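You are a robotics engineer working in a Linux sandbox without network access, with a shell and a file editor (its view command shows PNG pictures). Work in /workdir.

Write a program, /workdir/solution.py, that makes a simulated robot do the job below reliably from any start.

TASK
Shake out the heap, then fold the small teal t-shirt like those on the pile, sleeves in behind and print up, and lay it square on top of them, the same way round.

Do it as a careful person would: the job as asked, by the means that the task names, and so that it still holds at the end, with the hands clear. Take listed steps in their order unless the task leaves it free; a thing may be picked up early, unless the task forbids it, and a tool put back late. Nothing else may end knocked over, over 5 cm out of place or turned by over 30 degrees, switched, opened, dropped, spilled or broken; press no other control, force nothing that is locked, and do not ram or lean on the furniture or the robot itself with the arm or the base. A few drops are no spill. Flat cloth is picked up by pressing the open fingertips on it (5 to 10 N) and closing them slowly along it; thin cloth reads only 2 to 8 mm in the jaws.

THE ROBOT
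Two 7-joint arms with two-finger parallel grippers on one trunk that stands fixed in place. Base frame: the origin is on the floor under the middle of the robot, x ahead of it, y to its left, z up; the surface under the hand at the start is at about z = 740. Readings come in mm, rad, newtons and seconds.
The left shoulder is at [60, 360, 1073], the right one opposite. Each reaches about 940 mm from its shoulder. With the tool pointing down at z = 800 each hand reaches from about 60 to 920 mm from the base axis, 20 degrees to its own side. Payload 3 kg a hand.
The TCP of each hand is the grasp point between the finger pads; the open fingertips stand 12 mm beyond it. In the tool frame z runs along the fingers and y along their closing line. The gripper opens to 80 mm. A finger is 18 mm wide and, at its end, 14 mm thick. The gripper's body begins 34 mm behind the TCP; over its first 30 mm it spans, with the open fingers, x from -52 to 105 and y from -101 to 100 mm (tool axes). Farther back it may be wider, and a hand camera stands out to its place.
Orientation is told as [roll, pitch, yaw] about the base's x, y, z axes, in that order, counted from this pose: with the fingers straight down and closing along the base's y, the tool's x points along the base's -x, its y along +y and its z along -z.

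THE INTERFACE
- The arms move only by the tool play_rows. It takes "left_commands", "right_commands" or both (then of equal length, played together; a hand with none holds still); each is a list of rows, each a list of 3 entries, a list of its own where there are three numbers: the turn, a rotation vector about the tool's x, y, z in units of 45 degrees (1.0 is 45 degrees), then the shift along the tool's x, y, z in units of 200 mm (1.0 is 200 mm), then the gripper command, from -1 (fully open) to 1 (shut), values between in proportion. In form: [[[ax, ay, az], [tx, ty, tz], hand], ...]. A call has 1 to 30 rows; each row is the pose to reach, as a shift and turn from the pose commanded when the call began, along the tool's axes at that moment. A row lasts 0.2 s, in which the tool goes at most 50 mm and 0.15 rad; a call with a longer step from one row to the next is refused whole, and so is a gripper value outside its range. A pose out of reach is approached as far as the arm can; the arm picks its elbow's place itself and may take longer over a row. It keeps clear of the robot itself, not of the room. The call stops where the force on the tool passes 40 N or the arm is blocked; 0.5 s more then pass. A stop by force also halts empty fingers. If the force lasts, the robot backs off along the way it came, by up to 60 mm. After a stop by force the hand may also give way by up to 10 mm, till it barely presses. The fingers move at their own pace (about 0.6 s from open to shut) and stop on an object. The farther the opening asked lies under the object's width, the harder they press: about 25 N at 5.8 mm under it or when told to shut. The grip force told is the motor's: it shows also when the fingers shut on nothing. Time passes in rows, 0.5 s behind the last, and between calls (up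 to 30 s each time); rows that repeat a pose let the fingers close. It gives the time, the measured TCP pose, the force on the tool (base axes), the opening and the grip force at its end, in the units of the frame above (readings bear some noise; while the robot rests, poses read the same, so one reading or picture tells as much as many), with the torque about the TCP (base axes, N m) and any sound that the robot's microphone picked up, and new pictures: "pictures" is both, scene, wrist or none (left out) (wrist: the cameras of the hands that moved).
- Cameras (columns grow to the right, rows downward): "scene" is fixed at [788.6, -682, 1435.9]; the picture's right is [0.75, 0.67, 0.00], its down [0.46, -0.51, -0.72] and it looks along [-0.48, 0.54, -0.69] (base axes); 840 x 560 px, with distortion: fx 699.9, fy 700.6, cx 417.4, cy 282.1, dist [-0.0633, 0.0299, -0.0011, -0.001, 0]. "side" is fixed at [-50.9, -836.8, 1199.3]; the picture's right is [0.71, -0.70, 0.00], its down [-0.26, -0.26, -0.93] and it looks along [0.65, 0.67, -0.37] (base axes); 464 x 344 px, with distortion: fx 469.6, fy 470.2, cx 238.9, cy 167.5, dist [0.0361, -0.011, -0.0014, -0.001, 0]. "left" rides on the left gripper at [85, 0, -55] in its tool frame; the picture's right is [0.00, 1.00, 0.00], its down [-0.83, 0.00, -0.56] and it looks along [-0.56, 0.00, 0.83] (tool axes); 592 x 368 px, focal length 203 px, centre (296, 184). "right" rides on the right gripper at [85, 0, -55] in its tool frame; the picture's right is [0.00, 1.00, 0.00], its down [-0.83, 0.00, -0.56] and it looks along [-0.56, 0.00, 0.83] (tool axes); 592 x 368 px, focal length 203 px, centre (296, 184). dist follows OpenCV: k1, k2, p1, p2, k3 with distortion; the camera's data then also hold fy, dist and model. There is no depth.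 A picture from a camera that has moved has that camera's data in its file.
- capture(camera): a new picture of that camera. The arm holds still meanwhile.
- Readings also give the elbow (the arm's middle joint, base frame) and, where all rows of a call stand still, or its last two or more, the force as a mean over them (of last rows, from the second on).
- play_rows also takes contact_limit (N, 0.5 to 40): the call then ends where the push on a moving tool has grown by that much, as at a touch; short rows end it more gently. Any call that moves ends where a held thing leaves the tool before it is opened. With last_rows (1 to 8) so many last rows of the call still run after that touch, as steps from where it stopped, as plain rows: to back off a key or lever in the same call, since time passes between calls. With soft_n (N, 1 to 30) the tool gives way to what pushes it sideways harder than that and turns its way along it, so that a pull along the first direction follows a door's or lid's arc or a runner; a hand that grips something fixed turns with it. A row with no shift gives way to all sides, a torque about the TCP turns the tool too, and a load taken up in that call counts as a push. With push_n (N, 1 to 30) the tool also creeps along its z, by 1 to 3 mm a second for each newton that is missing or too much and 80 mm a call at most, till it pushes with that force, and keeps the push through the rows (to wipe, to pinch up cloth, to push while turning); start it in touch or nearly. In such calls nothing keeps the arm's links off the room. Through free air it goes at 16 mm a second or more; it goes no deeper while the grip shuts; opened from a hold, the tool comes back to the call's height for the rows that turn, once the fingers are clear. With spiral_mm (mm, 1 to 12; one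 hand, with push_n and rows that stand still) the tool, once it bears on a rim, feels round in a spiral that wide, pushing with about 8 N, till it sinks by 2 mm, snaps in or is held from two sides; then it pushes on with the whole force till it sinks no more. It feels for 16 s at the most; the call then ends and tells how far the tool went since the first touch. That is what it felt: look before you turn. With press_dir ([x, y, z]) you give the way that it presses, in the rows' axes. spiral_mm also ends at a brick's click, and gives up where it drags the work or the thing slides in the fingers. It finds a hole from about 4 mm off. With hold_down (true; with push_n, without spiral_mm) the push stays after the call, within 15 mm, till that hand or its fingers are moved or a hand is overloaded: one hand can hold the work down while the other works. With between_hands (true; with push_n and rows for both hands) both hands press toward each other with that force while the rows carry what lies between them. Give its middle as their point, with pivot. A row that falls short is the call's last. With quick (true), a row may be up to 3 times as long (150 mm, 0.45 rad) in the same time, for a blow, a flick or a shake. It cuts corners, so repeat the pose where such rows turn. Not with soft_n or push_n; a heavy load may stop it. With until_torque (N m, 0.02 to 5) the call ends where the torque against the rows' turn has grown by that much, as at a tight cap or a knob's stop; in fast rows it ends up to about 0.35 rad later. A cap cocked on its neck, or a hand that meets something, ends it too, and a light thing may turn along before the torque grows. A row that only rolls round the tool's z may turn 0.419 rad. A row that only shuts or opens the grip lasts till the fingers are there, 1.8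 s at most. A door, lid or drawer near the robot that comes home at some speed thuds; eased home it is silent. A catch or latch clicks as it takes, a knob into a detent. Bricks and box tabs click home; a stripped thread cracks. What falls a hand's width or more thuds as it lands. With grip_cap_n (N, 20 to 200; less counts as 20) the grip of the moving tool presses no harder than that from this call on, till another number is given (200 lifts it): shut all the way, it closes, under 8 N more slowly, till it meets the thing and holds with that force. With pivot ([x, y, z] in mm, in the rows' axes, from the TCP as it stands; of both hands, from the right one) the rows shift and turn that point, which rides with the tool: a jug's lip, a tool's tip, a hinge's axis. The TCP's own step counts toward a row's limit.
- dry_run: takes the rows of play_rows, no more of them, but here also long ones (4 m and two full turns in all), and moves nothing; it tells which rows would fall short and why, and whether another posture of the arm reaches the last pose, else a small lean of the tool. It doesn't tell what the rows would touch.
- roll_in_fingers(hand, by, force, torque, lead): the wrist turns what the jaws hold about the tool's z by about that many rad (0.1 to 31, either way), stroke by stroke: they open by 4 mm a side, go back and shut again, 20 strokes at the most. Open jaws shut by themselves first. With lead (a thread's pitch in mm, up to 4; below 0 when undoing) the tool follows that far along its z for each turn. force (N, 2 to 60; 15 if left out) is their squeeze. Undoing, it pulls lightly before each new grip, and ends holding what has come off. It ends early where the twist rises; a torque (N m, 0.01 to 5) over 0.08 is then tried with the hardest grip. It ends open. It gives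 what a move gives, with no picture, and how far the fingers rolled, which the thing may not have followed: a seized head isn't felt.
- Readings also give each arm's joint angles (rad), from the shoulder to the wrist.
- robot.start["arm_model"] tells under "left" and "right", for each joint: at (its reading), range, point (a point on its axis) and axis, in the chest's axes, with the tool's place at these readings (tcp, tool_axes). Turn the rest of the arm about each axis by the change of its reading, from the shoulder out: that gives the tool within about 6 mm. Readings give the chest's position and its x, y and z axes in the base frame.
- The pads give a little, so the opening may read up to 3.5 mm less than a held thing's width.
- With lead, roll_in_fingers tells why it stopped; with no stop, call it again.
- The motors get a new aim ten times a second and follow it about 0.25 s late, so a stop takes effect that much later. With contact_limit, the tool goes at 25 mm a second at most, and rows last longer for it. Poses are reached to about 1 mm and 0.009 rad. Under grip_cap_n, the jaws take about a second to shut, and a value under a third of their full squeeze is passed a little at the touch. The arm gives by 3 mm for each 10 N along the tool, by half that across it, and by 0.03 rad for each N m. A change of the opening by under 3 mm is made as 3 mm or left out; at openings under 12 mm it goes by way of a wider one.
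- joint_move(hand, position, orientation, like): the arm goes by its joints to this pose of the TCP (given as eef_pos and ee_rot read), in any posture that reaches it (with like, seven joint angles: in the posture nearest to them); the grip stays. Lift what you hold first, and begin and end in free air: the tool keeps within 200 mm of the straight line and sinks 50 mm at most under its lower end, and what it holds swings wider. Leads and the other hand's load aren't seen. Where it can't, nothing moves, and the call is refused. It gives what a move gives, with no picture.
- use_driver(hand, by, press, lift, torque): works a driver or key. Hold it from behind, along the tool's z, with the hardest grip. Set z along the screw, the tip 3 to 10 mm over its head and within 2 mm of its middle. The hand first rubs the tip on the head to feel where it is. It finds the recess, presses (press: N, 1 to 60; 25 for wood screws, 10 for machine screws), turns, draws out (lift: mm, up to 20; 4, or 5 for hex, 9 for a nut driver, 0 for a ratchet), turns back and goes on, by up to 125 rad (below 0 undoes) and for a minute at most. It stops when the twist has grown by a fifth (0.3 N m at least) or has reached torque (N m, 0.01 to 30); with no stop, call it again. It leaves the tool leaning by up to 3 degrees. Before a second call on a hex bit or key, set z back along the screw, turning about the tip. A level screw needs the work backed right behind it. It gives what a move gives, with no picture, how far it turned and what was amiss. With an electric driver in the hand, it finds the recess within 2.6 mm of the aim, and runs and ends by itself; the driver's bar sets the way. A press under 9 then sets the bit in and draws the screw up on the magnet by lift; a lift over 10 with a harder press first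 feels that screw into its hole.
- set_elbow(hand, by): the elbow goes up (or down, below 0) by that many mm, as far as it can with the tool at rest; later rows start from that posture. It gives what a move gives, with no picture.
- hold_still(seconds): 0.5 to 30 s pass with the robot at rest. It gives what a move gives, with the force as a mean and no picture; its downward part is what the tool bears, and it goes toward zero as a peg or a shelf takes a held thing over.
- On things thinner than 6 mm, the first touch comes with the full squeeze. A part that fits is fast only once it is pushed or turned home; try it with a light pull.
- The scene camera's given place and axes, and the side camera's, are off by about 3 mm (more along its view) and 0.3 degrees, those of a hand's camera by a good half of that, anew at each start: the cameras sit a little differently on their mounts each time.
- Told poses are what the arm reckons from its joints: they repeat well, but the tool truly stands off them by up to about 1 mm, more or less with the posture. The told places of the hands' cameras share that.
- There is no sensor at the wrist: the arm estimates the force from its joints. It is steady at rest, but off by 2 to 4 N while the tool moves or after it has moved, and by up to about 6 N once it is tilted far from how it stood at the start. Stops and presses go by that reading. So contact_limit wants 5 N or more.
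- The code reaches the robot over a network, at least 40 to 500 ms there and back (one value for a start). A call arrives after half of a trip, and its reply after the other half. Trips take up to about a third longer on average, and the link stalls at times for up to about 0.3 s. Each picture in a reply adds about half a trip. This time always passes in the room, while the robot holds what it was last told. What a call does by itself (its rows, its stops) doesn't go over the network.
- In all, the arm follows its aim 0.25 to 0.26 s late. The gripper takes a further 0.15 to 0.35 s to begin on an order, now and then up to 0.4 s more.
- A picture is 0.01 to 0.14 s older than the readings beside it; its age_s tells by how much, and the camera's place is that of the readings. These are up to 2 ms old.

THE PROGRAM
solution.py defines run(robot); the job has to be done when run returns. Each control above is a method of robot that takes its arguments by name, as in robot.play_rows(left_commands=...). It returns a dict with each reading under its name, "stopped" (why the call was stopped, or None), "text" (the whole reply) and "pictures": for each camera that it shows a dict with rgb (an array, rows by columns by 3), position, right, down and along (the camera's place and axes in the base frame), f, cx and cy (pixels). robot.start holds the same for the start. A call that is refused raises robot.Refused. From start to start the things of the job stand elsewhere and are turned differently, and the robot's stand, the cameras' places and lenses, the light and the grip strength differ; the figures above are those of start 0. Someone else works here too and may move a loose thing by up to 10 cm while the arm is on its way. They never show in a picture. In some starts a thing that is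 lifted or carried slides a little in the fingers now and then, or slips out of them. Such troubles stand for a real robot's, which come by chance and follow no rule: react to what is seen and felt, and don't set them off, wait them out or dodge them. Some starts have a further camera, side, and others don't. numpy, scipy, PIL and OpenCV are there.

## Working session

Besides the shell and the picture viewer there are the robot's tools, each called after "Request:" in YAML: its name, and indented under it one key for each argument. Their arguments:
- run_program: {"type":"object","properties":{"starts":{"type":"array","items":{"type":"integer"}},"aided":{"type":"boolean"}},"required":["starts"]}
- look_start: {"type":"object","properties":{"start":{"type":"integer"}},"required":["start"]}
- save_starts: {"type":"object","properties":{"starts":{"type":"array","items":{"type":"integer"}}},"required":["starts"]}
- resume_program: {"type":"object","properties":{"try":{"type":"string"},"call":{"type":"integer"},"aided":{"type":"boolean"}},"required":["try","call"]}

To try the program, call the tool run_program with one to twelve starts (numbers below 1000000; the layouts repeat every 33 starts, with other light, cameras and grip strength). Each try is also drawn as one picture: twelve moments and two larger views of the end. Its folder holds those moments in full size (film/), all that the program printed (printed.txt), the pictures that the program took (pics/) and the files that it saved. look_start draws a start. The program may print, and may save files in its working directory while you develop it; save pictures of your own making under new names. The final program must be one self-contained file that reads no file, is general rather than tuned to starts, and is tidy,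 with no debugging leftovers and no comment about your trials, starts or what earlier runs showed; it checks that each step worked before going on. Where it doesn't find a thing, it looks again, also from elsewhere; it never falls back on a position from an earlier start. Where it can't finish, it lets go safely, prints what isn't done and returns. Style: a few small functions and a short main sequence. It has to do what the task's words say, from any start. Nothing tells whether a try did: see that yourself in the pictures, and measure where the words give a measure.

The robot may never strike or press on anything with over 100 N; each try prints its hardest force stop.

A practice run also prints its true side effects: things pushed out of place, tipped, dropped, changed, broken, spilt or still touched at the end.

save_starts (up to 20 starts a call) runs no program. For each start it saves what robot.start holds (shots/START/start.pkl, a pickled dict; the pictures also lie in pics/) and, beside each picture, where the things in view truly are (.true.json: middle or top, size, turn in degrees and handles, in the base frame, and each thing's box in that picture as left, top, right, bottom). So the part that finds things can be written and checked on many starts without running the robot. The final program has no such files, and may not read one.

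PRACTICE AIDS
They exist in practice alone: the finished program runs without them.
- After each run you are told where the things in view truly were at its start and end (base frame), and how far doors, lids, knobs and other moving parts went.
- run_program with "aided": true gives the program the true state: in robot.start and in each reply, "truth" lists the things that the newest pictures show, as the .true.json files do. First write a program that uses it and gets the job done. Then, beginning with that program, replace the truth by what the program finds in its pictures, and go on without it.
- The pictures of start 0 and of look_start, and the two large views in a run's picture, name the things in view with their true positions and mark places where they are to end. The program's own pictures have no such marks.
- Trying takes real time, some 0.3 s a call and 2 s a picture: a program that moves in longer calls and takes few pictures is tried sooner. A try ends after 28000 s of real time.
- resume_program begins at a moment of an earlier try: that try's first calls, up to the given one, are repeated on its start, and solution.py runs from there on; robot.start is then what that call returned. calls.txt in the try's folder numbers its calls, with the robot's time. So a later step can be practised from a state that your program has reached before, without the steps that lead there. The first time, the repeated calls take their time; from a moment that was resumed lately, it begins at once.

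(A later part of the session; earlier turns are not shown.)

```bash
cd /workdir; cat > summ.py <<'E'
import json,glob,pickle,sys
for s in range(40):
    st=pickle.load(open(f'shots/{s}/start.pkl','rb'))
    th={}
    for f in glob.glob(f'shots/{s}/pics/*.true.json'):
        for i,t in enumerate(json.load(open(f))['things']):
            th[(t['name'],tuple(t['centre']))]=t
    print(s,list(st['pictures']),st['left_eef_pos'],st['right_eef_pos'],st['chest position'], st['pictures']['scene']['position'])
    for k,t in th.items():
        print('    ',t['name'],t['centre'],t.get('size'),t.get('yaw'),t.get('foot_top_z'),t.get('top_z'),t.get('lies_open'))
E
python3 summ.py
```

```text
0 ['scene', 'right', 'left', 'side'] [484.5, -8.9, 1075.0] [454.0, -528.5, 1058.2] [0.1, 0.1, 1072.9] [ 788.6 -682.  1435.9]
     small teal t-shirt [437.0, -487.0, 774.0] None None None 856.0 0.23
     folded teal t-shirt [430.0, -768.0, 774.0] [180.0, 199.0, 20.0] -86.0 [764.0, 785.0] None None
     folded teal t-shirt [436.0, -762.0, 754.0] [180.0, 199.0, 20.0] -89.0 [741.0, 766.0] None None
     shirt board [435.0, -764.0, 742.0] [200.0, 240.0, 4.0] -88.0 [740.0, 744.0] None None
     wooden greeting tag [774.0, 65.0, 769.0] [60.0, 3.0, 46.0] -90.0 [746.0, 792.0] None None
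1 ['scene', 'right', 'left', 'side'] [660.8, 151.3, 1005.5] [583.2, -340.2, 1101.8] [-0.1, -0.1, 1073.1] [1007.7  -48.7 1550.3]
     small teal t-shirt [639.0, -127.0, 774.0] None None None 856.0 0.23
     folded teal t-shirt [667.0, -420.0, 774.0] [180.0, 199.0, 20.0] -77.0 [764.0, 785.0] None None
     folded teal t-shirt [671.0, -410.0, 754.0] [180.0, 199.0, 20.0] -79.0 [741.0, 766.0] None None
     shirt board [671.0, -415.0, 742.0] [200.0, 240.0, 4.0] -78.0 [740.0, 744.0] None None
2 ['scene', 'right', 'left', 'side'] [594.7, 157.1, 1011.3] [574.9, -239.8, 1105.4] [0.2, 0.1, 1073.0] [ 966.4    6.9 1470.6]
     small teal t-shirt [627.0, -49.0, 774.0] None None None 856.0 0.23
     folded teal t-shirt [575.0, -331.0, 774.0] [180.0, 199.0, 20.0] -109.0 [764.0, 785.0] None None
     folded teal t-shirt [579.0, -328.0, 754.0] [180.0, 199.0, 20.0] -111.0 [741.0, 766.0] None None
     shirt board [581.0, -329.0, 742.0] [200.0, 240.0, 4.0] -110.0 [740.0, 744.0] None None
3 ['scene', 'right', 'left', 'side'] [657.8, 152.7, 1058.2] [462.6, -229.2, 1084.1] [0.1, 0.0, 1073.1] [ 204.6  587.3 1328. ]
     small teal t-shirt [492.0, -82.0, 774.0] None None None 856.0 0.23
     folded teal t-shirt [557.0, -368.0, 774.0] [180.0, 199.0, 20.0] -72.0 [764.0, 785.0] None None
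     folded teal t-shirt [560.0, -358.0, 754.0] [180.0, 199.0, 20.0] -75.0 [741.0, 766.0] None None
     shirt board [560.0, -363.0, 742.0] [200.0, 240.0, 4.0] -73.0 [740.0, 744.0] None None
     gift tray [872.0, 215.0, 755.0] [225.0, 275.0, 30.0] -90.0 [740.0, 770.0] None None
     wooden greeting tag [774.0, 465.0, 769.0] [60.0, 3.0, 46.0] -90.0 [746.0, 792.0] None None
     cream basket [882.0, -95.0, 785.0] [310.0, 240.0, 90.0] -90.0 [740.0, 830.0] None None
4 ['scene', 'right', 'left', 'side'] [636.6, 113.2, 1075.9] [517.4, -440.8, 1090.4] [-0.0, 0.0, 1073.1] [1145.9  227.5 1317.4]
     small teal t-shirt [725.0, -239.0, 774.0] None None None 856.0 0.23
     folded teal t-shirt [632.0, -472.0, 774.0] [180.0, 199.0, 20.0] -98.0 [764.0, 785.0] None None
     folded teal t-shirt [637.0, -468.0, 754.0] [180.0, 199.0, 20.0] -101.0 [741.0, 766.0] None None
     shirt board [638.0, -469.0, 742.0] [200.0, 240.0, 4.0] -100.0 [740.0, 744.0] None None
5 ['scene', 'right', 'left', 'side'] [618.0, 13.9, 1063.8] [433.5, -471.3, 1077.3] [0.0, 0.1, 1073.2] [ 993.8 -263.  1494.3]
     small teal t-shirt [572.0, -291.0, 774.0] None None None 856.0 0.23
     folded teal t-shirt [626.0, -581.0, 774.0] [180.0, 199.0, 20.0] -99.0 [764.0, 785.0] None None
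     folded teal t-shirt [631.0, -577.0, 754.0] [180.0, 199.0, 20.0] -102.0 [741.0, 766.0] None None
     shirt board [631.0, -579.0, 742.0] [200.0, 240.0, 4.0] -100.0 [740.0, 744.0] None None
6 ['scene', 'right', 'left', 'side'] [627.9, 211.9, 1021.3] [594.0, -265.1, 1011.7] [-0.1, -0.1, 1073.0] [ 919.2 -165.  1524.9]
     small teal t-shirt [497.0, -69.0, 774.0] None None None 856.0 0.23
     folded teal t-shirt [402.0, -331.0, 774.0] [180.0, 199.0, 20.0] -76.0 [764.0, 785.0] None None
     folded teal t-shirt [406.0, -321.0, 754.0] [180.0, 199.0, 20.0] -79.0 [741.0, 766.0] None None
     shirt board [406.0, -326.0, 742.0] [200.0, 240.0, 4.0] -77.0 [740.0, 744.0] None None
     gift tray [872.0, 215.0, 755.0] [225.0, 275.0, 30.0] -90.0 [740.0, 770.0] None None
     flowered tea towel [804.0, -441.0, 760.0] None None None 798.0 0.17
     wooden greeting tag [774.0, 465.0, 769.0] [60.0, 3.0, 46.0] -90.0 [746.0, 792.0] None None
     cream basket [882.0, -95.0, 785.0] [310.0, 240.0, 90.0] -90.0 [740.0, 830.0] None None
     long-stemmed paper rose [957.0, 405.0, 799.0] [34.0, 34.0, 107.0] -90.0 [746.0, 853.0] None None
     posy block [862.0, 465.0, 766.0] [130.0, 64.0, 40.0] -90.0 [746.0, 786.0] None None
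7 ['scene', 'right', 'left', 'side'] [567.2, 248.2, 1014.4] [478.4, -284.8, 1078.0] [0.1, -0.1, 1072.9] [ 932.8  419.3 1425.4]
     small teal t-shirt [688.0, -91.0, 774.0] None None None 856.0 0.23
     folded teal t-shirt [602.0, -294.0, 774.0] [180.0, 199.0, 20.0] -84.0 [764.0, 785.0] None None
     folded teal t-shirt [608.0, -286.0, 754.0] [180.0, 199.0, 20.0] -87.0 [741.0, 766.0] None None
     shirt board [607.0, -290.0, 742.0] [200.0, 240.0, 4.0] -85.0 [740.0, 744.0] None None
8 ['scene', 'right', 'left', 'side'] [573.1, -33.4, 1107.9] [427.0, -553.3, 1073.9] [0.1, -0.0, 1072.9] [ 917.  -204.1 1559.4]
     small teal t-shirt [468.0, -481.0, 774.0] None None None 856.0 0.23
     folded teal t-shirt [424.0, -776.0, 774.0] [180.0, 199.0, 20.0] -122.0 [764.0, 785.0] None None
     folded teal t-shirt [426.0, -772.0, 754.0] [180.0, 199.0, 20.0] -125.0 [741.0, 766.0] None None
     shirt board [431.0, -776.0, 742.0] [200.0, 240.0, 4.0] -124.0 [740.0, 744.0] None None
     wooden greeting tag [774.0, 65.0, 769.0] [60.0, 3.0, 46.0] -90.0 [746.0, 792.0] None None
9 ['scene', 'right', 'left', 'side'] [484.7, -11.3, 1093.3] [389.5, -401.2, 1078.4] [-0.1, 0.1, 1073.0] [ 926.4 -390.9 1451.6]
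     small teal t-shirt [493.0, -446.0, 774.0] None None None 856.0 0.23
10 ['scene', 'right', 'left', 'side'] [526.2, 141.3, 1041.8] [595.8, -329.2, 1085.9] [0.1, -0.1, 1072.8] [ 930.2 -129.5 1531.1]
     small teal t-shirt [446.0, -111.0, 774.0] None None None 856.0 0.23
     folded teal t-shirt [517.0, -422.0, 774.0] [180.0, 199.0, 20.0] -87.0 [764.0, 785.0] None None
     folded teal t-shirt [523.0, -417.0, 754.0] [180.0, 199.0, 20.0] -90.0 [741.0, 766.0] None None
     shirt board [522.0, -418.0, 742.0] [200.0, 240.0, 4.0] -89.0 [740.0, 744.0] None None
     flowered tea towel [854.0, -491.0, 760.0] None None None 798.0 0.17
11 ['scene', 'right', 'left', 'side'] [546.4, 209.3, 1066.1] [550.0, -320.7, 1061.7] [-0.2, -0.1, 1073.0] [ 981.3 -352.  1382.7]
     small teal t-shirt [497.0, -75.0, 774.0] None None None 856.0 0.23
     folded teal t-shirt [522.0, -323.0, 774.0] [180.0, 199.0, 20.0] -111.0 [764.0, 785.0] None None
     folded teal t-shirt [525.0, -320.0, 754.0] [180.0, 199.0, 20.0] -114.0 [741.0, 766.0] None None
     shirt board [528.0, -321.0, 742.0] [200.0, 240.0, 4.0] -112.0 [740.0, 744.0] None None
12 ['scene', 'right', 'left', 'side'] [639.2, 154.0, 1026.7] [447.0, -301.3, 1010.4] [-0.0, 0.1, 1073.0] [ 367.3  541.  1354.1]
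     small teal t-shirt [616.0, -64.0, 774.0] None None None 856.0 0.23
     folded teal t-shirt [583.0, -328.0, 774.0] [180.0, 199.0, 20.0] -110.0 [764.0, 785.0] None None
     folded teal t-shirt [586.0, -325.0, 754.0] [180.0, 199.0, 20.0] -113.0 [741.0, 766.0] None None
     shirt board [589.0, -326.0, 742.0] [200.0, 240.0, 4.0] -111.0 [740.0, 744.0] None None
     gift tray [972.0, 215.0, 755.0] [225.0, 275.0, 30.0] -90.0 [740.0, 770.0] None None
13 ['scene', 'right', 'left', 'side'] [587.5, 238.2, 1094.0] [556.9, -248.2, 1025.4] [-0.1, 0.1, 1072.9] [ 904.7  307.8 1480.7]
     small teal t-shirt [617.0, -76.0, 774.0] None None None 856.0 0.23
     folded teal t-shirt [555.0, -304.0, 774.0] [180.0, 199.0, 20.0] -89.0 [764.0, 785.0] None None
     folded teal t-shirt [562.0, -299.0, 754.0] [180.0, 199.0, 20.0] -92.0 [741.0, 766.0] None None
     shirt board [560.0, -300.0, 742.0] [200.0, 240.0, 4.0] -91.0 [740.0, 744.0] None None
14 ['scene', 'right', 'left', 'side'] [605.6, 32.3, 1054.9] [400.5, -379.0, 1081.9] [0.0, 0.2, 1072.7] [ 857.1 -567.7 1407.2]
     small teal t-shirt [566.0, -187.0, 774.0] None None None 856.0 0.23
     folded teal t-shirt [543.0, -388.0, 775.0] [180.0, 199.0, 20.0] -86.0 [764.0, 785.0] None None
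     folded teal t-shirt [548.0, -381.0, 754.0] [180.0, 199.0, 20.0] -88.0 [741.0, 766.0] None None
     shirt board [548.0, -384.0, 742.0] [200.0, 240.0, 4.0] -87.0 [740.0, 744.0] None None
     gift tray [922.0, 115.0, 755.0] [225.0, 275.0, 30.0] -90.0 [740.0, 770.0] None None
15 ['scene', 'right', 'left', 'side'] [548.9, -30.4, 1056.9] [390.4, -469.3, 1048.1] [0.0, 0.0, 1073.0] [ 811.9 -636.8 1436.9]
     small teal t-shirt [447.0, -481.0, 774.0] None None None 856.0 0.23
     wooden greeting tag [774.0, 65.0, 769.0] [60.0, 3.0, 46.0] -90.0 [746.0, 792.0] None None
     folded teal t-shirt [460.0, -734.0, 774.0] [180.0, 199.0, 20.0] -94.0 [764.0, 785.0] None None
     folded teal t-shirt [465.0, -729.0, 754.0] [180.0, 199.0, 20.0] -97.0 [741.0, 766.0] None None
     shirt board [465.0, -730.0, 742.0] [200.0, 240.0, 4.0] -96.0 [740.0, 744.0] None None
     posy block [862.0, 65.0, 766.0] [130.0, 64.0, 40.0] -90.0 [746.0, 786.0] None None
16 ['scene', 'right', 'left', 'side'] [409.4, 35.5, 1089.0] [417.8, -300.0, 1038.7] [-0.2, -0.0, 1073.0] [ 625.7  437.3 1390.9]
     small teal t-shirt [737.0, -220.0, 774.0] None None None 856.0 0.23
     folded teal t-shirt [700.0, -492.0, 774.0] [180.0, 199.0, 20.0] -66.0 [764.0, 785.0] None None
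     folded teal t-shirt [701.0, -482.0, 754.0] [180.0, 199.0, 20.0] -68.0 [741.0, 766.0] None None
17 ['scene', 'right', 'left', 'side'] [633.5, 27.6, 1111.9] [459.8, -337.1, 1045.6] [-0.1, -0.2, 1072.9] [  33.2 -649.  1392.1]
     small teal t-shirt [400.0, -168.0, 774.0] None None None 856.0 0.23
     folded teal t-shirt [499.0, -430.0, 774.0] [180.0, 199.0, 20.0] -82.0 [764.0, 785.0] None None
     folded teal t-shirt [504.0, -421.0, 754.0] [180.0, 199.0, 20.0] -84.0 [741.0, 766.0] None None
     shirt board [503.0, -426.0, 742.0] [200.0, 240.0, 4.0] -83.0 [740.0, 744.0] None None
     gift tray [872.0, 115.0, 755.0] [225.0, 275.0, 30.0] -90.0 [740.0, 770.0] None None
18 ['scene', 'right', 'left', 'side'] [530.0, 143.2, 1015.2] [493.9, -298.3, 1089.9] [-0.1, 0.0, 1073.1] [1227.2  157.4 1309.8]
     small teal t-shirt [693.0, -97.0, 774.0] None None None 856.0 0.23
19 ['scene', 'right', 'left', 'side'] [508.8, 124.0, 1102.5] [482.7, -297.4, 1105.7] [-0.0, 0.1, 1072.9] [ 967.  -204.2 1474.8]
     small teal t-shirt [644.0, -130.0, 774.0] None None None 856.0 0.23
     folded teal t-shirt [611.0, -417.0, 774.0] [180.0, 199.0, 20.0] -120.0 [764.0, 785.0] None None
     folded teal t-shirt [613.0, -413.0, 754.0] [180.0, 199.0, 20.0] -122.0 [741.0, 766.0] None None
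     shirt board [617.0, -416.0, 742.0] [200.0, 240.0, 4.0] -121.0 [740.0, 744.0] None None
20 ['scene', 'right', 'left', 'side'] [625.5, 212.0, 1087.8] [513.9, -372.5, 1013.2] [-0.1, -0.1, 1073.1] [ 936.4 -263.  1589. ]
     small teal t-shirt [630.0, -130.0, 774.0] None None None 856.0 0.23
     folded teal t-shirt [679.0, -404.0, 774.0] [180.0, 199.0, 20.0] -101.0 [764.0, 785.0] None None
     folded teal t-shirt [683.0, -401.0, 754.0] [180.0, 199.0, 20.0] -104.0 [741.0, 766.0] None None
     shirt board [684.0, -402.0, 742.0] [200.0, 240.0, 4.0] -102.0 [740.0, 744.0] None None
21 ['scene', 'right', 'left', 'side'] [532.5, 196.6, 1091.1] [500.4, -209.9, 1063.8] [0.0, -0.0, 1073.1] [ 977.6 -263.1 1335.5]
     small teal t-shirt [508.0, -84.0, 774.0] None None None 856.0 0.23
     folded teal t-shirt [576.0, -337.0, 774.0] [180.0, 199.0, 20.0] -94.0 [764.0, 785.0] None None
     folded teal t-shirt [581.0, -332.0, 754.0] [180.0, 199.0, 20.0] -96.0 [741.0, 766.0] None None
     shirt board [581.0, -333.0, 742.0] [200.0, 240.0, 4.0] -95.0 [740.0, 744.0] None None
22 ['scene', 'right', 'left', 'side'] [605.3, 182.4, 1071.2] [443.0, -290.1, 1004.4] [0.1, 0.1, 1073.0] [ 488.6  590.6 1385.9]
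     small teal t-shirt [505.0, -82.0, 774.0] None None None 856.0 0.23
     folded teal t-shirt [510.0, -351.0, 774.0] [180.0, 199.0, 20.0] -104.0 [764.0, 785.0] None None
     folded teal t-shirt [515.0, -348.0, 754.0] [180.0, 199.0, 20.0] -106.0 [741.0, 766.0] None None
     shirt board [516.0, -349.0, 742.0] [200.0, 240.0, 4.0] -105.0 [740.0, 744.0] None None
     gift tray [872.0, 215.0, 755.0] [225.0, 275.0, 30.0] -90.0 [740.0, 770.0] None None
     wooden greeting tag [774.0, 465.0, 769.0] [60.0, 3.0, 46.0] -90.0 [746.0, 792.0] None None
23 ['scene', 'right', 'left', 'side'] [407.7, 49.6, 1074.4] [400.6, -345.0, 1039.6] [-0.1, -0.0, 1073.1] [ 902.   -73.6 1370.7]
     small teal t-shirt [511.0, -203.0, 774.0] None None None 856.0 0.23
     folded teal t-shirt [390.0, -425.0, 774.0] [180.0, 199.0, 20.0] -88.0 [764.0, 785.0] None None
     folded teal t-shirt [396.0, -419.0, 754.0] [180.0, 199.0, 20.0] -91.0 [741.0, 766.0] None None
     shirt board [395.0, -421.0, 742.0] [200.0, 240.0, 4.0] -89.0 [740.0, 744.0] None None
24 ['scene', 'right', 'left', 'side'] [584.1, 128.3, 1066.6] [420.4, -303.1, 1073.7] [-0.1, -0.1, 1073.0] [ 279.1  464.7 1338.2]
     small teal t-shirt [647.0, -108.0, 774.0] None None None 856.0 0.24
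     folded teal t-shirt [596.0, -381.0, 774.0] [180.0, 199.0, 20.0] -80.0 [764.0, 785.0] None None
     folded teal t-shirt [601.0, -371.0, 754.0] [180.0, 199.0, 20.0] -82.0 [741.0, 766.0] None None
     shirt board [600.0, -376.0, 742.0] [200.0, 240.0, 4.0] -81.0 [740.0, 744.0] None None
25 ['scene', 'right', 'left', 'side'] [408.3, 44.7, 1110.1] [410.3, -328.7, 1104.6] [-0.1, -0.1, 1072.9] [ 973.  -227.9 1532.5]
     small teal t-shirt [677.0, -170.0, 774.0] None None None 856.0 0.23
     folded teal t-shirt [648.0, -491.0, 774.0] [180.0, 199.0, 20.0] -71.0 [764.0, 785.0] None None
26 ['scene', 'right', 'left', 'side'] [477.3, -88.4, 1004.5] [374.3, -558.2, 1028.5] [0.1, -0.1, 1073.0] [ 924.8 -343.  1422.6]
     small teal t-shirt [528.0, -339.0, 774.0] None None None 856.0 0.23
     folded teal t-shirt [480.0, -607.0, 774.0] [180.0, 199.0, 20.0] -57.0 [764.0, 785.0] None None
     folded teal t-shirt [480.0, -602.0, 754.0] [180.0, 199.0, 20.0] -59.0 [741.0, 766.0] None None
     shirt board [482.0, -601.0, 742.0] [200.0, 240.0, 4.0] -58.0 [740.0, 744.0] None None
27 ['scene', 'right', 'left', 'side'] [570.4, 110.1, 1061.2] [552.9, -264.6, 1012.3] [-0.1, -0.0, 1072.9] [ 337.7  527.5 1364.7]
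     small teal t-shirt [470.0, -83.0, 774.0] None None None 856.0 0.23
     folded teal t-shirt [425.0, -349.0, 774.0] [180.0, 199.0, 20.0] -69.0 [764.0, 785.0] None None
     folded teal t-shirt [427.0, -338.0, 754.0] [180.0, 199.0, 20.0] -72.0 [741.0, 766.0] None None
     shirt board [428.0, -343.0, 742.0] [200.0, 240.0, 4.0] -70.0 [740.0, 744.0] None None
     flowered tea towel [804.0, -441.0, 760.0] None None None 798.0 0.17
     cream basket [882.0, -95.0, 785.0] [310.0, 240.0, 90.0] -90.0 [740.0, 830.0] None None
     gift tray [872.0, 215.0, 755.0] [225.0, 275.0, 30.0] -90.0 [740.0, 770.0] None None
28 ['scene', 'right', 'left', 'side'] [591.8, 147.2, 1059.8] [553.8, -335.1, 1094.4] [0.1, -0.2, 1073.0] [ 921.5  202.6 1449.2]
     small teal t-shirt [494.0, -58.0, 774.0] None None None 856.0 0.23
     folded teal t-shirt [601.0, -353.0, 774.0] [180.0, 199.0, 20.0] -73.0 [764.0, 785.0] None None
     folded teal t-shirt [604.0, -342.0, 754.0] [180.0, 199.0, 20.0] -75.0 [741.0, 766.0] None None
     shirt board [605.0, -348.0, 742.0] [200.0, 240.0, 4.0] -74.0 [740.0, 744.0] None None
29 ['scene', 'right', 'left', 'side'] [535.1, 128.6, 1039.4] [535.6, -299.0, 1111.4] [0.0, 0.1, 1073.0] [ 885.3  -92.2 1521.4]
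     small teal t-shirt [540.0, -131.0, 774.0] None None None 856.0 0.23
     folded teal t-shirt [493.0, -361.0, 774.0] [180.0, 199.0, 20.0] -79.0 [764.0, 785.0] None None
     folded teal t-shirt [498.0, -352.0, 754.0] [180.0, 199.0, 20.0] -81.0 [741.0, 766.0] None None
     shirt board [497.0, -357.0, 742.0] [200.0, 240.0, 4.0] -80.0 [740.0, 744.0] None None
30 ['scene', 'right', 'left', 'side'] [483.5, -30.8, 1041.1] [384.6, -444.0, 1113.1] [-0.0, -0.1, 1073.2] [ 747.2 -717.6 1321.3]
     small teal t-shirt [491.0, -365.0, 774.0] None None None 856.0 0.23
     folded teal t-shirt [527.0, -679.0, 774.0] [180.0, 199.0, 20.0] -107.0 [764.0, 785.0] None None
     wooden greeting tag [774.0, 165.0, 769.0] [60.0, 3.0, 46.0] -90.0 [746.0, 792.0] None None
31 ['scene', 'right', 'left', 'side'] [408.6, 40.0, 1067.9] [416.9, -413.7, 1043.9] [0.0, 0.0, 1072.9] [  59.7 -682.7 1305.9]
     small teal t-shirt [564.0, -188.0, 774.0] None None None 856.0 0.23
     folded teal t-shirt [521.0, -471.0, 774.0] [180.0, 199.0, 20.0] -109.0 [764.0, 785.0] None None
     folded teal t-shirt [524.0, -468.0, 754.0] [180.0, 199.0, 20.0] -111.0 [741.0, 766.0] None None
     shirt board [527.0, -469.0, 742.0] [200.0, 240.0, 4.0] -110.0 [740.0, 744.0] None None
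32 ['scene', 'right', 'left', 'side'] [623.6, 187.5, 1044.4] [600.4, -303.7, 1043.5] [-0.0, -0.0, 1073.0] [ 960.1  -37.7 1522. ]
     small teal t-shirt [604.0, -57.0, 774.0] None None None 856.0 0.23
     folded teal t-shirt [629.0, -376.0, 774.0] [180.0, 199.0, 20.0] -125.0 [764.0, 785.0] None None
     folded teal t-shirt [630.0, -372.0, 754.0] [180.0, 199.0, 20.0] -128.0 [741.0, 766.0] None None
     shirt board [636.0, -376.0, 742.0] [200.0, 240.0, 4.0] -126.0 [740.0, 744.0] None None
     flowered tea towel [904.0, -441.0, 760.0] None None None 798.0 0.17
33 ['scene', 'right', 'left', 'side'] [482.2, -56.9, 1041.0] [434.0, -524.8, 1029.4] [0.2, -0.0, 1072.9] [ 784.  -630.8 1440.8]
     small teal t-shirt [437.0, -487.0, 774.0] None None None 856.0 0.23
     folded teal t-shirt [430.0, -768.0, 774.0] [180.0, 199.0, 20.0] -86.0 [764.0, 785.0] None None
     folded teal t-shirt [436.0, -762.0, 754.0] [180.0, 199.0, 20.0] -89.0 [741.0, 766.0] None None
     shirt board [435.0, -764.0, 742.0] [200.0, 240.0, 4.0] -88.0 [740.0, 744.0] None None
     wooden greeting tag [774.0, 65.0, 769.0] [60.0, 3.0, 46.0] -90.0 [746.0, 792.0] None None
34 ['scene', 'right', 'left', 'side'] [527.2, 190.0, 1100.4] [584.7, -337.4, 1005.8] [-0.0, 0.2, 1073.0] [1065.7 -496.4 1349.2]
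     small teal t-shirt [639.0, -127.0, 774.0] None None None 856.0 0.23
     folded teal t-shirt [667.0, -420.0, 774.0] [180.0, 199.0, 20.0] -77.0 [764.0, 785.0] None None
     folded teal t-shirt [671.0, -410.0, 754.0] [180.0, 199.0, 20.0] -79.0 [741.0, 766.0] None None
     shirt board [671.0, -415.0, 742.0] [200.0, 240.0, 4.0] -78.0 [740.0, 744.0] None None
35 ['scene', 'right', 'left', 'side'] [683.3, 147.9, 1078.6] [513.4, -278.0, 1034.9] [0.0, 0.1, 1073.0] [ 269.1  565.4 1311.2]
     small teal t-shirt [627.0, -49.0, 774.0] None None None 856.0 0.23
     folded teal t-shirt [575.0, -331.0, 774.0] [180.0, 199.0, 20.0] -109.0 [764.0, 785.0] None None
     folded teal t-shirt [579.0, -328.0, 754.0] [180.0, 199.0, 20.0] -111.0 [741.0, 766.0] None None
     shirt board [581.0, -329.0, 742.0] [200.0, 240.0, 4.0] -110.0 [740.0, 744.0] None None
     gift tray [972.0, 215.0, 755.0] [225.0, 275.0, 30.0] -90.0 [740.0, 770.0] None None
36 ['scene', 'right', 'left', 'side'] [608.8, 198.0, 1094.1] [556.0, -327.8, 1016.9] [0.0, -0.1, 1072.8] [ 861.1 -382.6 1542.4]
     small teal t-shirt [492.0, -82.0, 774.0] None None None 856.0 0.23
     folded teal t-shirt [557.0, -368.0, 774.0] [180.0, 199.0, 20.0] -72.0 [764.0, 785.0] None None
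     folded teal t-shirt [560.0, -358.0, 754.0] [180.0, 199.0, 20.0] -75.0 [741.0, 766.0] None None
     shirt board [560.0, -363.0, 742.0] [200.0, 240.0, 4.0] -73.0 [740.0, 744.0] None None
     flowered tea towel [804.0, -441.0, 761.0] None None None 799.0 0.17
     gift tray [872.0, 215.0, 755.0] [225.0, 275.0, 30.0] -90.0 [740.0, 770.0] None None
37 ['scene', 'right', 'left', 'side'] [408.7, 35.2, 1098.6] [540.2, -357.4, 1090.8] [-0.1, -0.1, 1073.0] [ 773.1 -550.8 1546. ]
     small teal t-shirt [726.0, -239.0, 774.0] None None None 856.0 0.23
     folded teal t-shirt [632.0, -471.0, 774.0] [180.0, 199.0, 20.0] -98.0 [764.0, 785.0] None None
     folded teal t-shirt [637.0, -467.0, 754.0] [180.0, 199.0, 20.0] -101.0 [741.0, 766.0] None None
     shirt board [638.0, -469.0, 742.0] [200.0, 240.0, 4.0] -100.0 [740.0, 744.0] None None
38 ['scene', 'right', 'left', 'side'] [484.4, -23.0, 1112.0] [340.6, -449.9, 1085.1] [0.1, -0.1, 1073.1] [1008.7 -282.2 1409.1]
     small teal t-shirt [572.0, -291.0, 774.0] None None None 856.0 0.23
     folded teal t-shirt [626.0, -581.0, 774.0] [180.0, 199.0, 20.0] -99.0 [764.0, 785.0] None None
39 ['scene', 'right', 'left', 'side'] [610.6, 122.5, 1106.0] [526.7, -271.3, 1019.5] [0.0, 0.2, 1073.0] [ 303.4  596.3 1318.9]
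     small teal t-shirt [497.0, -69.0, 774.0] None None None 856.0 0.23
     folded teal t-shirt [402.0, -331.0, 774.0] [180.0, 199.0, 20.0] -76.0 [764.0, 785.0] None None
     folded teal t-shirt [406.0, -321.0, 754.0] [180.0, 199.0, 20.0] -79.0 [741.0, 766.0] None None
     shirt board [406.0, -326.0, 742.0] [200.0, 240.0, 4.0] -77.0 [740.0, 744.0] None None
     flowered tea towel [804.0, -441.0, 760.0] None None None 798.0 0.17
```

```bash
cd /workdir; mkdir -p tmp; cat > mont.py <<'E'
import sys,cv2,numpy as np
def mont(files,out,cols=3,w=560,labels=None):
    ims=[]
    for i,f in enumerate(files):
        im=cv2.imread(f) if isinstance(f,str) else f
        h=int(im.shape[0]*w/im.shape[1]); im=cv2.resize(im,(w,h),interpolation=cv2.INTER_AREA if w<im.shape[1] else cv2.INTER_CUBIC)
        lab=labels[i] if labels else (f[-40:] if isinstance(f,str) else str(i))
        cv2.putText(im,lab,(4,14),cv2.FONT_HERSHEY_SIMPLEX,0.45,(0,0,0),3);cv2.putText(im,lab,(4,14),cv2.FONT_HERSHEY_SIMPLEX,0.45,(0,255,255),1)
        ims.append(im)
    H=max(i.shape[0] for i in ims)
    rows=(len(ims)+cols-1)//cols
    M=np.zeros((rows*H,cols*w,3),np.uint8)
    for i,im in enumerate(ims):
        M[(i//cols)*H:(i//cols)*H+im.shape[0],(i%cols)*w:(i%cols+1)*w]=im
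    cv2.imwrite(out,M)
if __name__=='__main__':
    mont(sys.argv[4:],sys.argv[1],int(sys.argv[2]),int(sys.argv[3]))
E
python3 mont.py tmp/a.png 4 480 $(for i in 1 2 3 4 5 6 7 8 9 10 11 12 13 14 15 16; do echo shots/$i/pics/000_scene.png; done)
python3 mont.py tmp/b.png 4 480 $(for i in 1 2 3 4 5 6 7 8 9 10 11 12 13 14 15 16; do echo shots/$i/pics/000_right.png; done)
```

```text
(no output)
```

View /workdir/tmp/a.png

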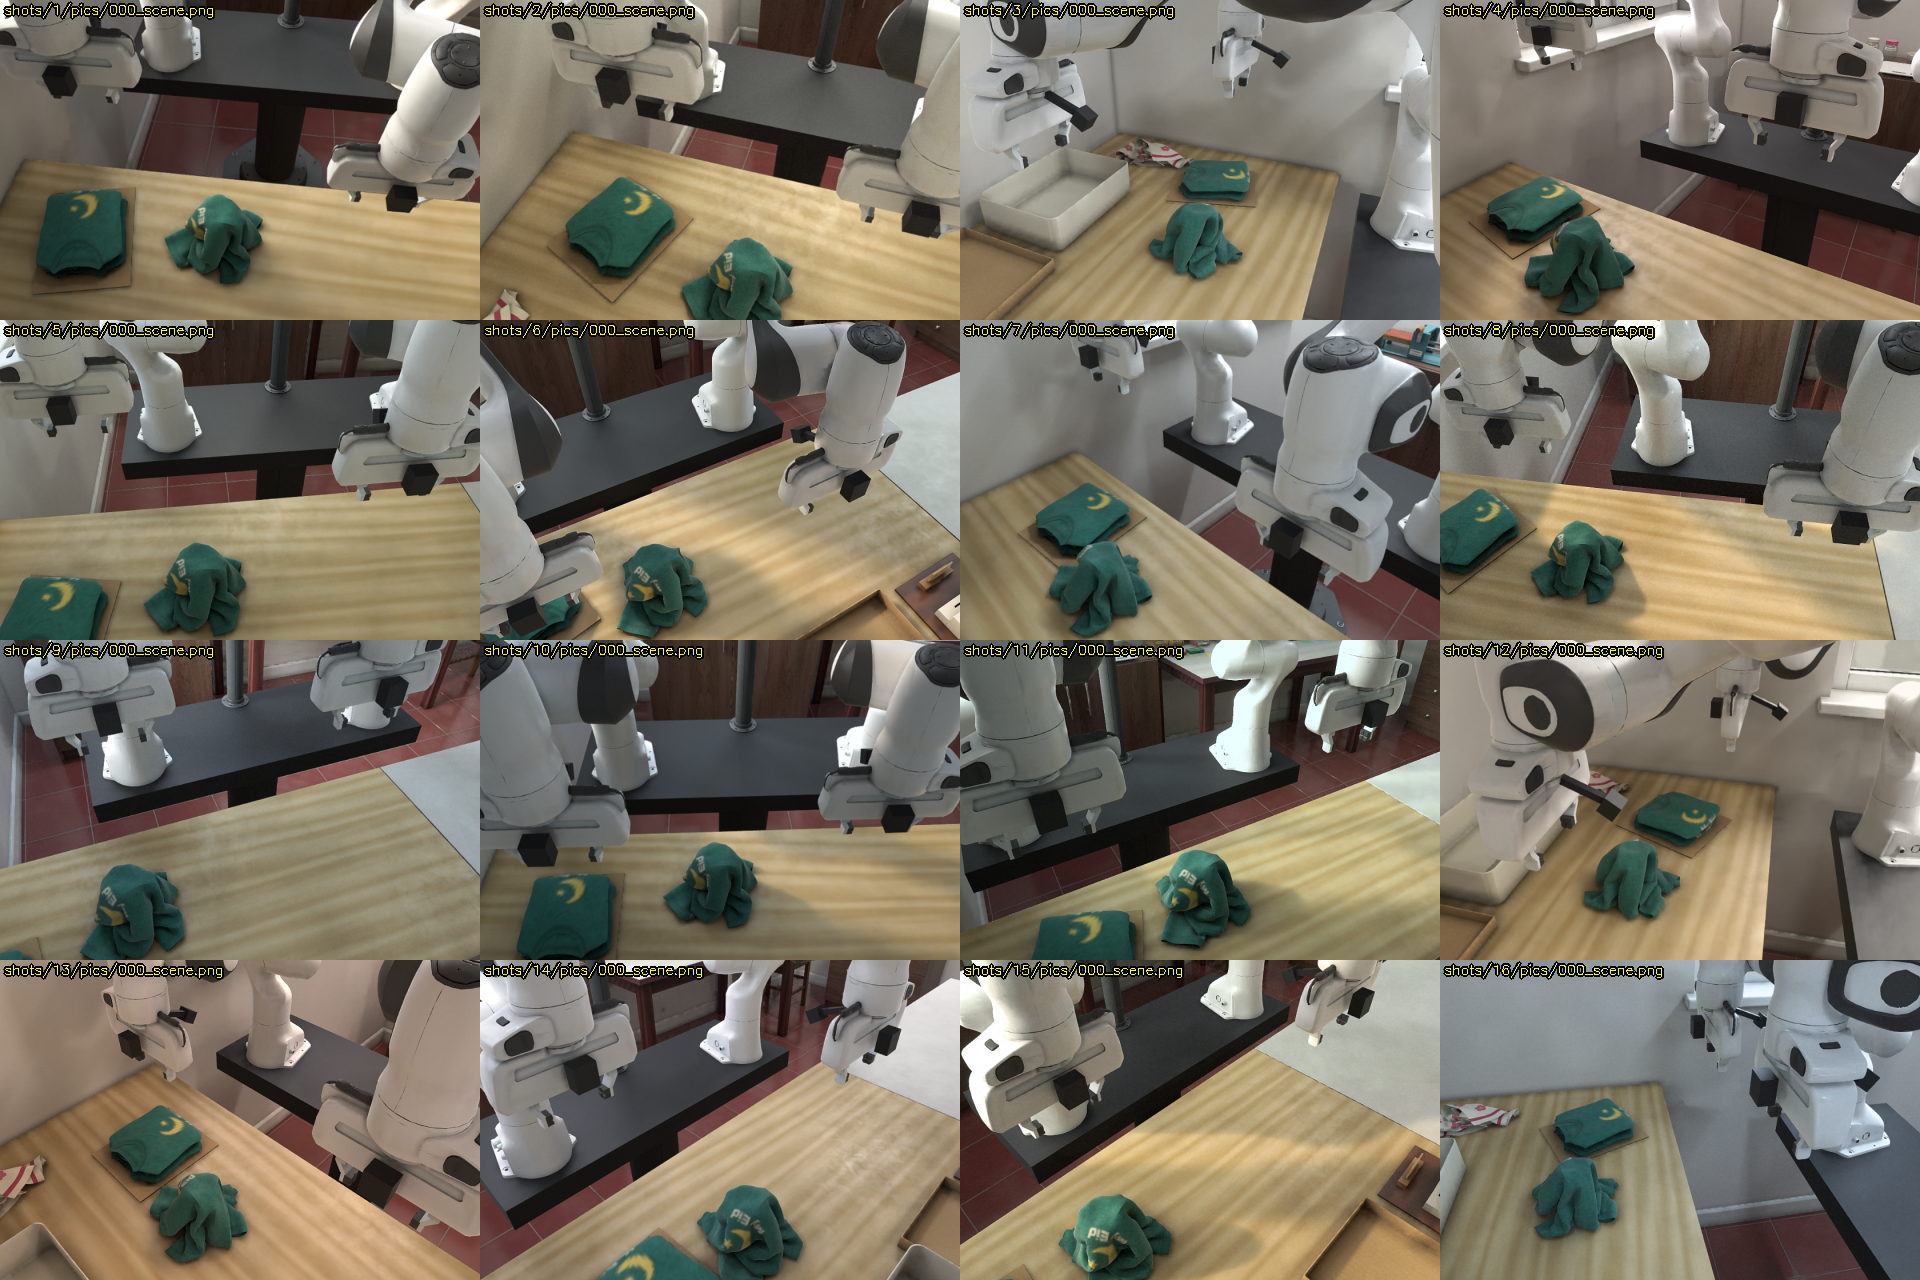

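View /workdir/tmp/b.png

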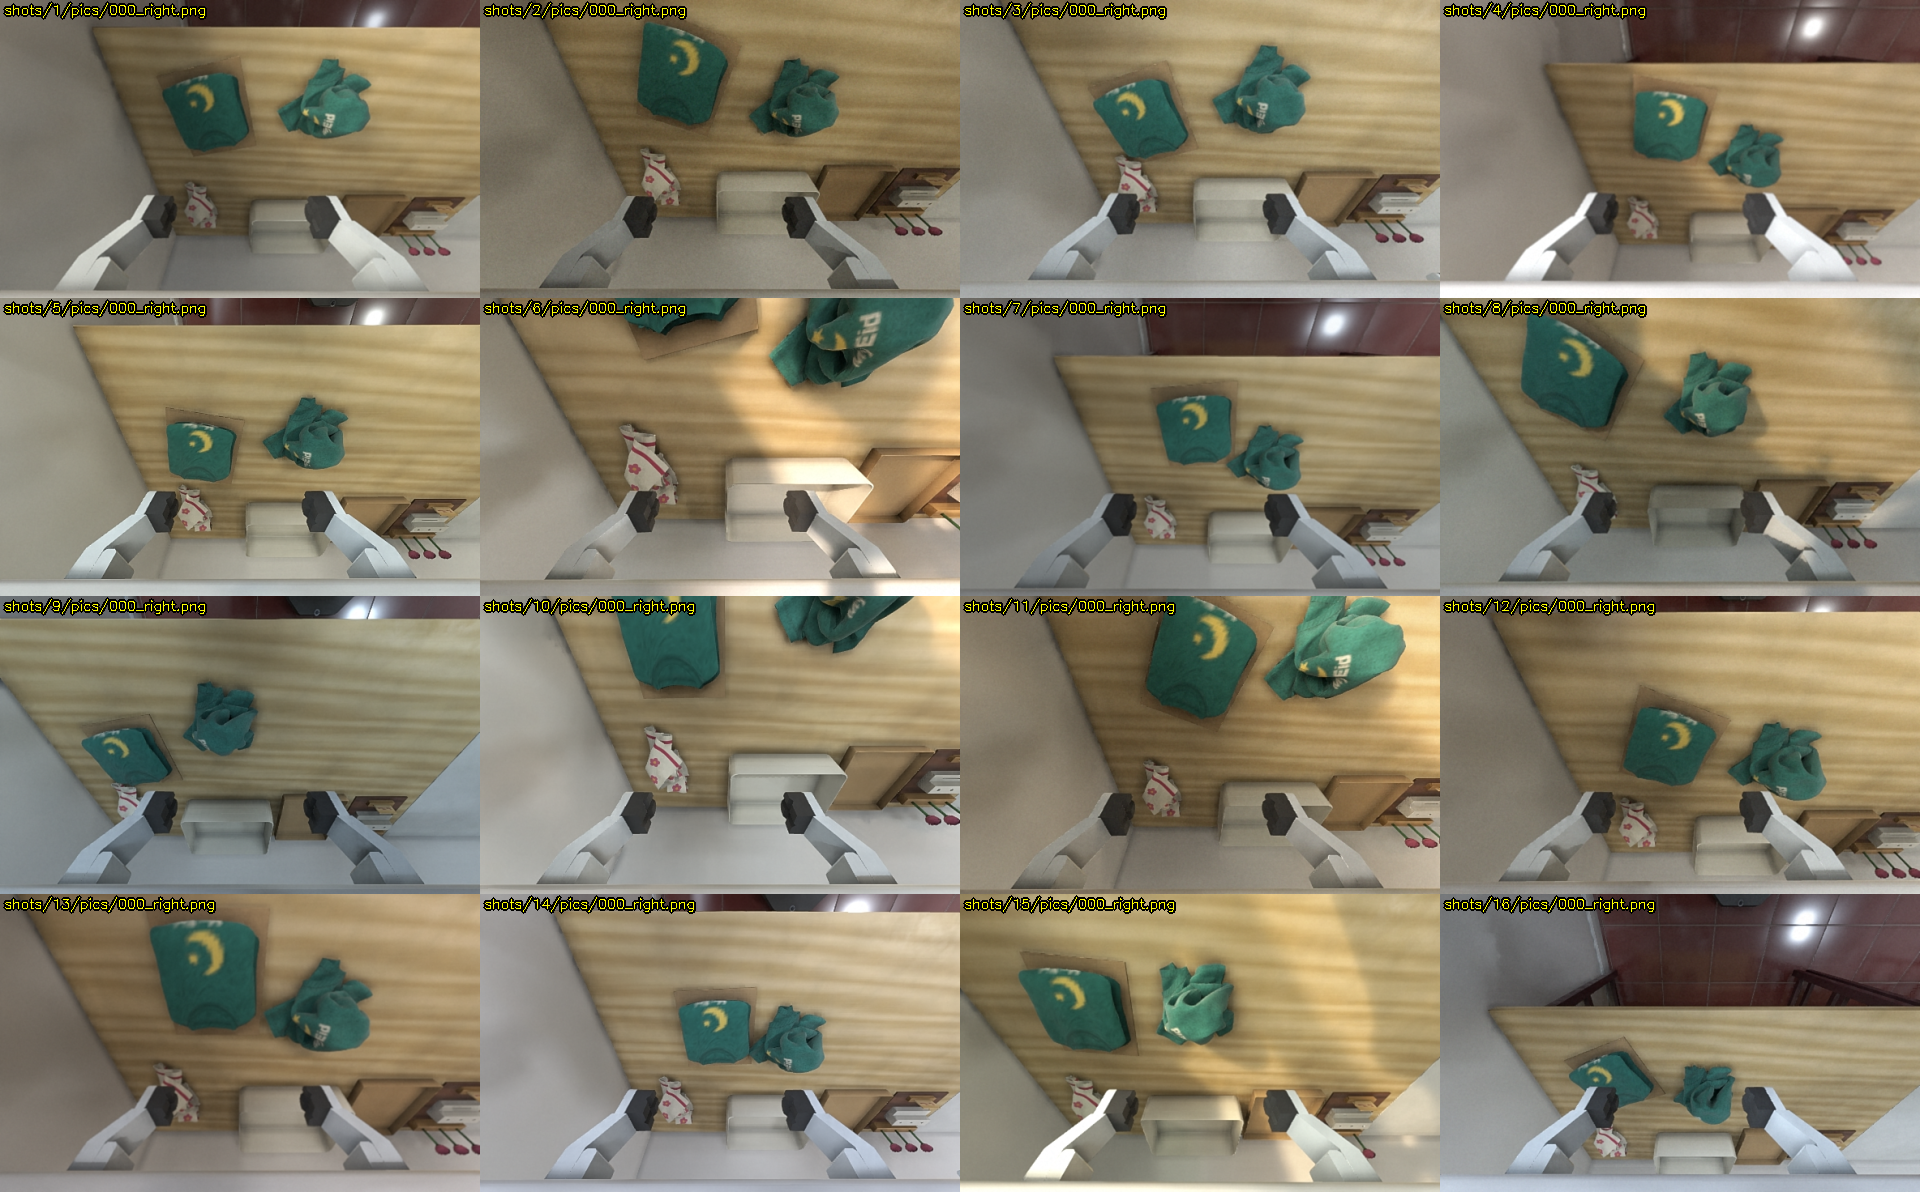

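```bash
cd /workdir; cat > summ2.py <<'E'
import json,glob,pickle,sys,numpy as np
np.set_printoptions(linewidth=200,suppress=True,precision=0)
for s in range(34):
    th={}
    for f in glob.glob(f'shots/{s}/pics/*.true.json'):
        for i,t in enumerate(json.load(open(f))['things']):
            th[t['name']]=t
    t=th['small teal t-shirt']; c=np.array(t['centre'])
    oc=np.array(t['own_corners'])-c; n=np.array(t['neck'])-c
    print(s,c,oc[:,:2].ravel(),n, round(np.degrees(np.arctan2(n[1],n[0])))%360)
E
python3 summ2.py
```

```text
0 [ 437. -487.  774.] [ 98.  29.   6.  35. -67.  74.  31. -97.] [-96. -38. -23.] 202
1 [ 639. -127.  774.] [ 101.   16.   10.   34.  -57.   82.   19. -100.] [-99. -26. -23.] 195
2 [627. -49. 774.] [ 96.  33.   4.  35. -70.  72.  34. -96.] [-95. -41. -23.] 203
3 [492. -82. 774.] [ 102.    9.   12.   34.  -51.   86.   11. -101.] [-101.  -18.  -23.] 190
4 [ 725. -239.  774.] [ 99.  25.   7.  35. -64.  76.  28. -98.] [-97. -35. -23.] 200
5 [ 572. -291.  774.] [ 100.   19.    9.   34.  -59.   80.   21. -100.] [-99. -29. -23.] 196
6 [497. -69. 774.] [ 95.  37.   3.  35. -73.  68.  39. -94.] [-92. -46. -23.] 207
7 [688. -91. 774.] [ 99.  26.   7.  35. -64.  76.  28. -97.] [-97. -35. -23.] 200
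8 [ 468. -481.  774.] [ 96.  36.   3.  35. -72.  69.  38. -94.] [-92. -45. -23.] 206
9 [ 493. -446.  774.] [ 95.  39.   2.  36. -74.  67.  41. -93.] [-91. -47. -23.] 207
10 [ 446. -111.  774.] [100.  21.   8.  34. -61.  79.  23. -99.] [-99. -30. -23.] 197
11 [497. -75. 774.] [ 92.  43.   0.  35. -77.  64.  44. -91.] [-90. -52. -23.] 210
12 [616. -64. 774.] [ 95.  39.   2.  36. -74.  67.  40. -93.] [-92. -47. -23.] 207
13 [617. -76. 774.] [ 102.    5.   14.   33.  -47.   88.    6. -101.] [-103.  -13.  -23.] 187
14 [ 566. -187.  774.] [ 98.  28.   6.  35. -66.  75.  32. -96.] [-96. -37. -23.] 201
15 [ 447. -481.  774.] [ 83.  59.  -6.  35. -87.  49.  60. -82.] [-79. -67. -23.] 220
16 [ 737. -220.  774.] [ 87.  54.  -4.  35. -84.  54.  56. -85.] [-82. -62. -23.] 217
17 [ 400. -168.  774.] [ 92.  43.   0.  36. -77.  64.  44. -91.] [-90. -51. -23.] 210
18 [693. -97. 774.] [ 96.  34.   3.  35. -71.  70.  36. -95.] [-94. -43. -23.] 205
19 [ 644. -130.  774.] [ 91.  47.  -1.  36. -79.  61.  48. -89.] [-87. -55. -23.] 212
20 [ 630. -130.  774.] [ 85.  56.  -5.  35. -85.  52.  57. -84.] [-81. -64. -23.] 218
21 [508. -84. 774.] [ 87.  54.  -4.  35. -84.  54.  56. -85.] [-82. -62. -23.] 217
22 [505. -82. 774.] [ 84.  58.  -6.  35. -87.  50.  59. -83.] [-80. -65. -23.] 219
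23 [ 511. -203.  774.] [ 96.  34.   3.  35. -71.  70.  35. -95.] [-94. -43. -23.] 205
24 [ 647. -108.  774.] [ 95.  37.   3.  36. -73.  68.  39. -94.] [-92. -46. -23.] 207
25 [ 677. -170.  774.] [ 93.  42.   0.  36. -77.  64.  43. -91.] [-90. -51. -23.] 210
26 [ 528. -339.  774.] [ 98.  28.   6.  35. -66.  75.  30. -97.] [-96. -37. -23.] 201
27 [470. -83. 774.] [ 101.   11.   12.   33.  -53.   84.   13. -101.] [-101.  -21.  -23.] 192
28 [494. -58. 774.] [ 99.  24.   7.  35. -64.  77.  26. -98.] [-98. -34. -23.] 199
29 [ 540. -131.  774.] [ 94.  40.   1.  36. -75.  66.  41. -93.] [-91. -48. -23.] 208
30 [ 491. -365.  774.] [ 93.  42.   0.  36. -77.  64.  44. -91.] [-90. -51. -23.] 210
31 [ 564. -188.  774.] [100.  19.   9.  34. -60.  80.  22. -99.] [-99. -29. -23.] 196
32 [604. -57. 774.] [ 99.  23.   7.  35. -63.  78.  25. -98.] [-98. -33. -23.] 199
33 [ 437. -487.  774.] [ 98.  29.   6.  35. -67.  74.  31. -97.] [-96. -38. -23.] 202
```

Request:
look_start:
  start: 1

```text
t: 0.0
left_eef_pos: [660.8, 151.3, 1005.5]
left_ee_rot: [0.0, 0.0, 0.0]
left_contact_force: [0.0, 0.0, 0.0]
left_torque: [0.0, 0.0, 0.0]
left_gripper_width: 80.2
left_gripper_force: 0.1
left_joint angles: [0.241, 0.325, 0.103, 1.806, -0.04, 1.012, 0.36]
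left_elbow: [230.9, 308.8, 1345.9]
right_eef_pos: [583.2, -340.2, 1101.8]
right_ee_rot: [0.0, 0.0, 0.002]
right_contact_force: [0.0, 0.0, 0.0]
right_torque: [0.0, 0.0, 0.0]
right_gripper_width: 80.2
right_gripper_force: 0.1
right_joint angles: [0.042, -0.094, -0.005, 2.1, 0.0, 1.138, 0.037]
right_elbow: [111.9, -358.1, 1395.1]
chest position: [-0.1, -0.1, 1073.1]
chest axes: [[1.0, 0.0004, 0.0], [-0.0004, 1.0, 0.0], [0.0, 0.0, 1.0]]
pictures: runs/003_start1/pics/000_scene.png, runs/003_start1/pics/000_right.png, runs/003_start1/pics/000_left.png, runs/003_start1/pics/000_side.png
```

View /workdir/runs/003_start1/pics/000_scene.png

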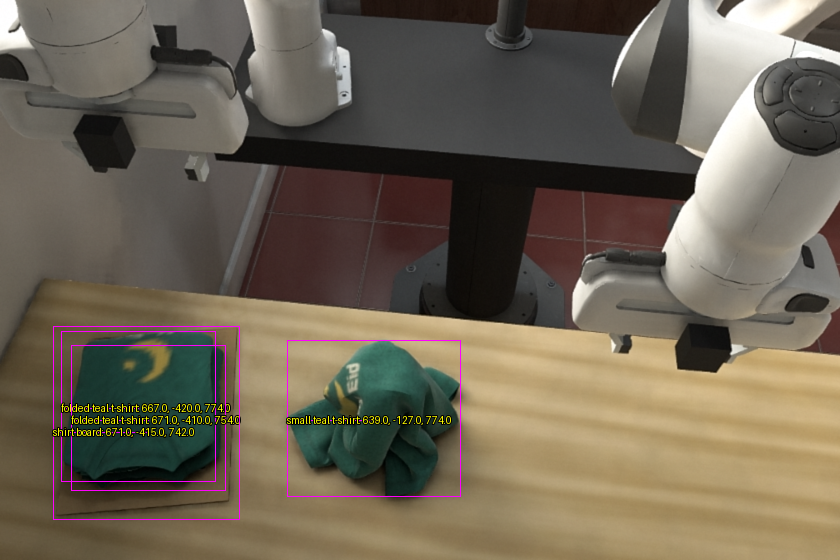

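```bash
cd /workdir; cat > geo.py <<'E'
import numpy as np, cv2
def project(cam,P):
    P=np.asarray(P,float); d=P-cam['position']
    x=d@cam['right']; y=d@cam['down']; z=d@cam['along']
    zz=np.where(z>1,z,np.nan)
    a=x/zz;b=y/zz
    k=cam.get('dist')
    if k is not None:
        r2=a*a+b*b; g=1+k[0]*r2+k[1]*r2**2+k[4]*r2**3
        a,b=a*g+2*k[2]*a*b+k[3]*(r2+2*a*a), b*g+k[2]*(r2+2*b*b)+2*k[3]*a*b
    return np.stack([cam['cx']+cam['f']*a,cam['cy']+cam.get('fy',cam['f'])*b],-1)
def ortho(cam,x0,x1,y0,y1,z=740,s=1.0):
    # picture: up is +x, left is +y
    xs=np.arange(x1,x0,-s); ys=np.arange(y1,y0,-s)
    X,Y=np.meshgrid(xs,ys,indexing='ij')
    uv=np.nan_to_num(project(cam,np.stack([X,Y,np.full_like(X,z)],-1)),nan=-10).astype(np.float32)
    return cv2.remap(cam['rgb'],uv[...,0],uv[...,1],cv2.INTER_CUBIC)
E
python3 - <<'E'
import pickle,cv2,numpy as np
from geo import *
from mont import mont
ims=[];labs=[]
for s in [0,1,3,4,5,7,9,16]:
    st=pickle.load(open(f'shots/{s}/start.pkl','rb'))
    a=ortho(st['pictures']['right'],100,1200,-1100,700,s=2)
    b=ortho(st['pictures']['left'],100,1200,-1100,700,s=2)
    o=np.where((a.sum(-1,keepdims=True)>0)&(np.arange(a.shape[1])[None,:,None]>400),a,b)[...,::-1].copy()
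    for x in range(100,1200,100):
        cv2.line(o,(0,(1200-x)//2),(20,(1200-x)//2),(0,0,255),1); cv2.putText(o,str(x),(22,(1200-x)//2+4),0,0.4,(0,0,255))
    for y in range(-1100,700,100):
        cv2.line(o,((700-y)//2,530),((700-y)//2,550),(0,0,255),1); cv2.putText(o,str(y),((700-y)//2-12,525),0,0.4,(0,0,255))
    ims.append(o);labs.append(str(s))
mont(ims,'tmp/a.png',2,900,labs)
E
```

```text
(no output)
```

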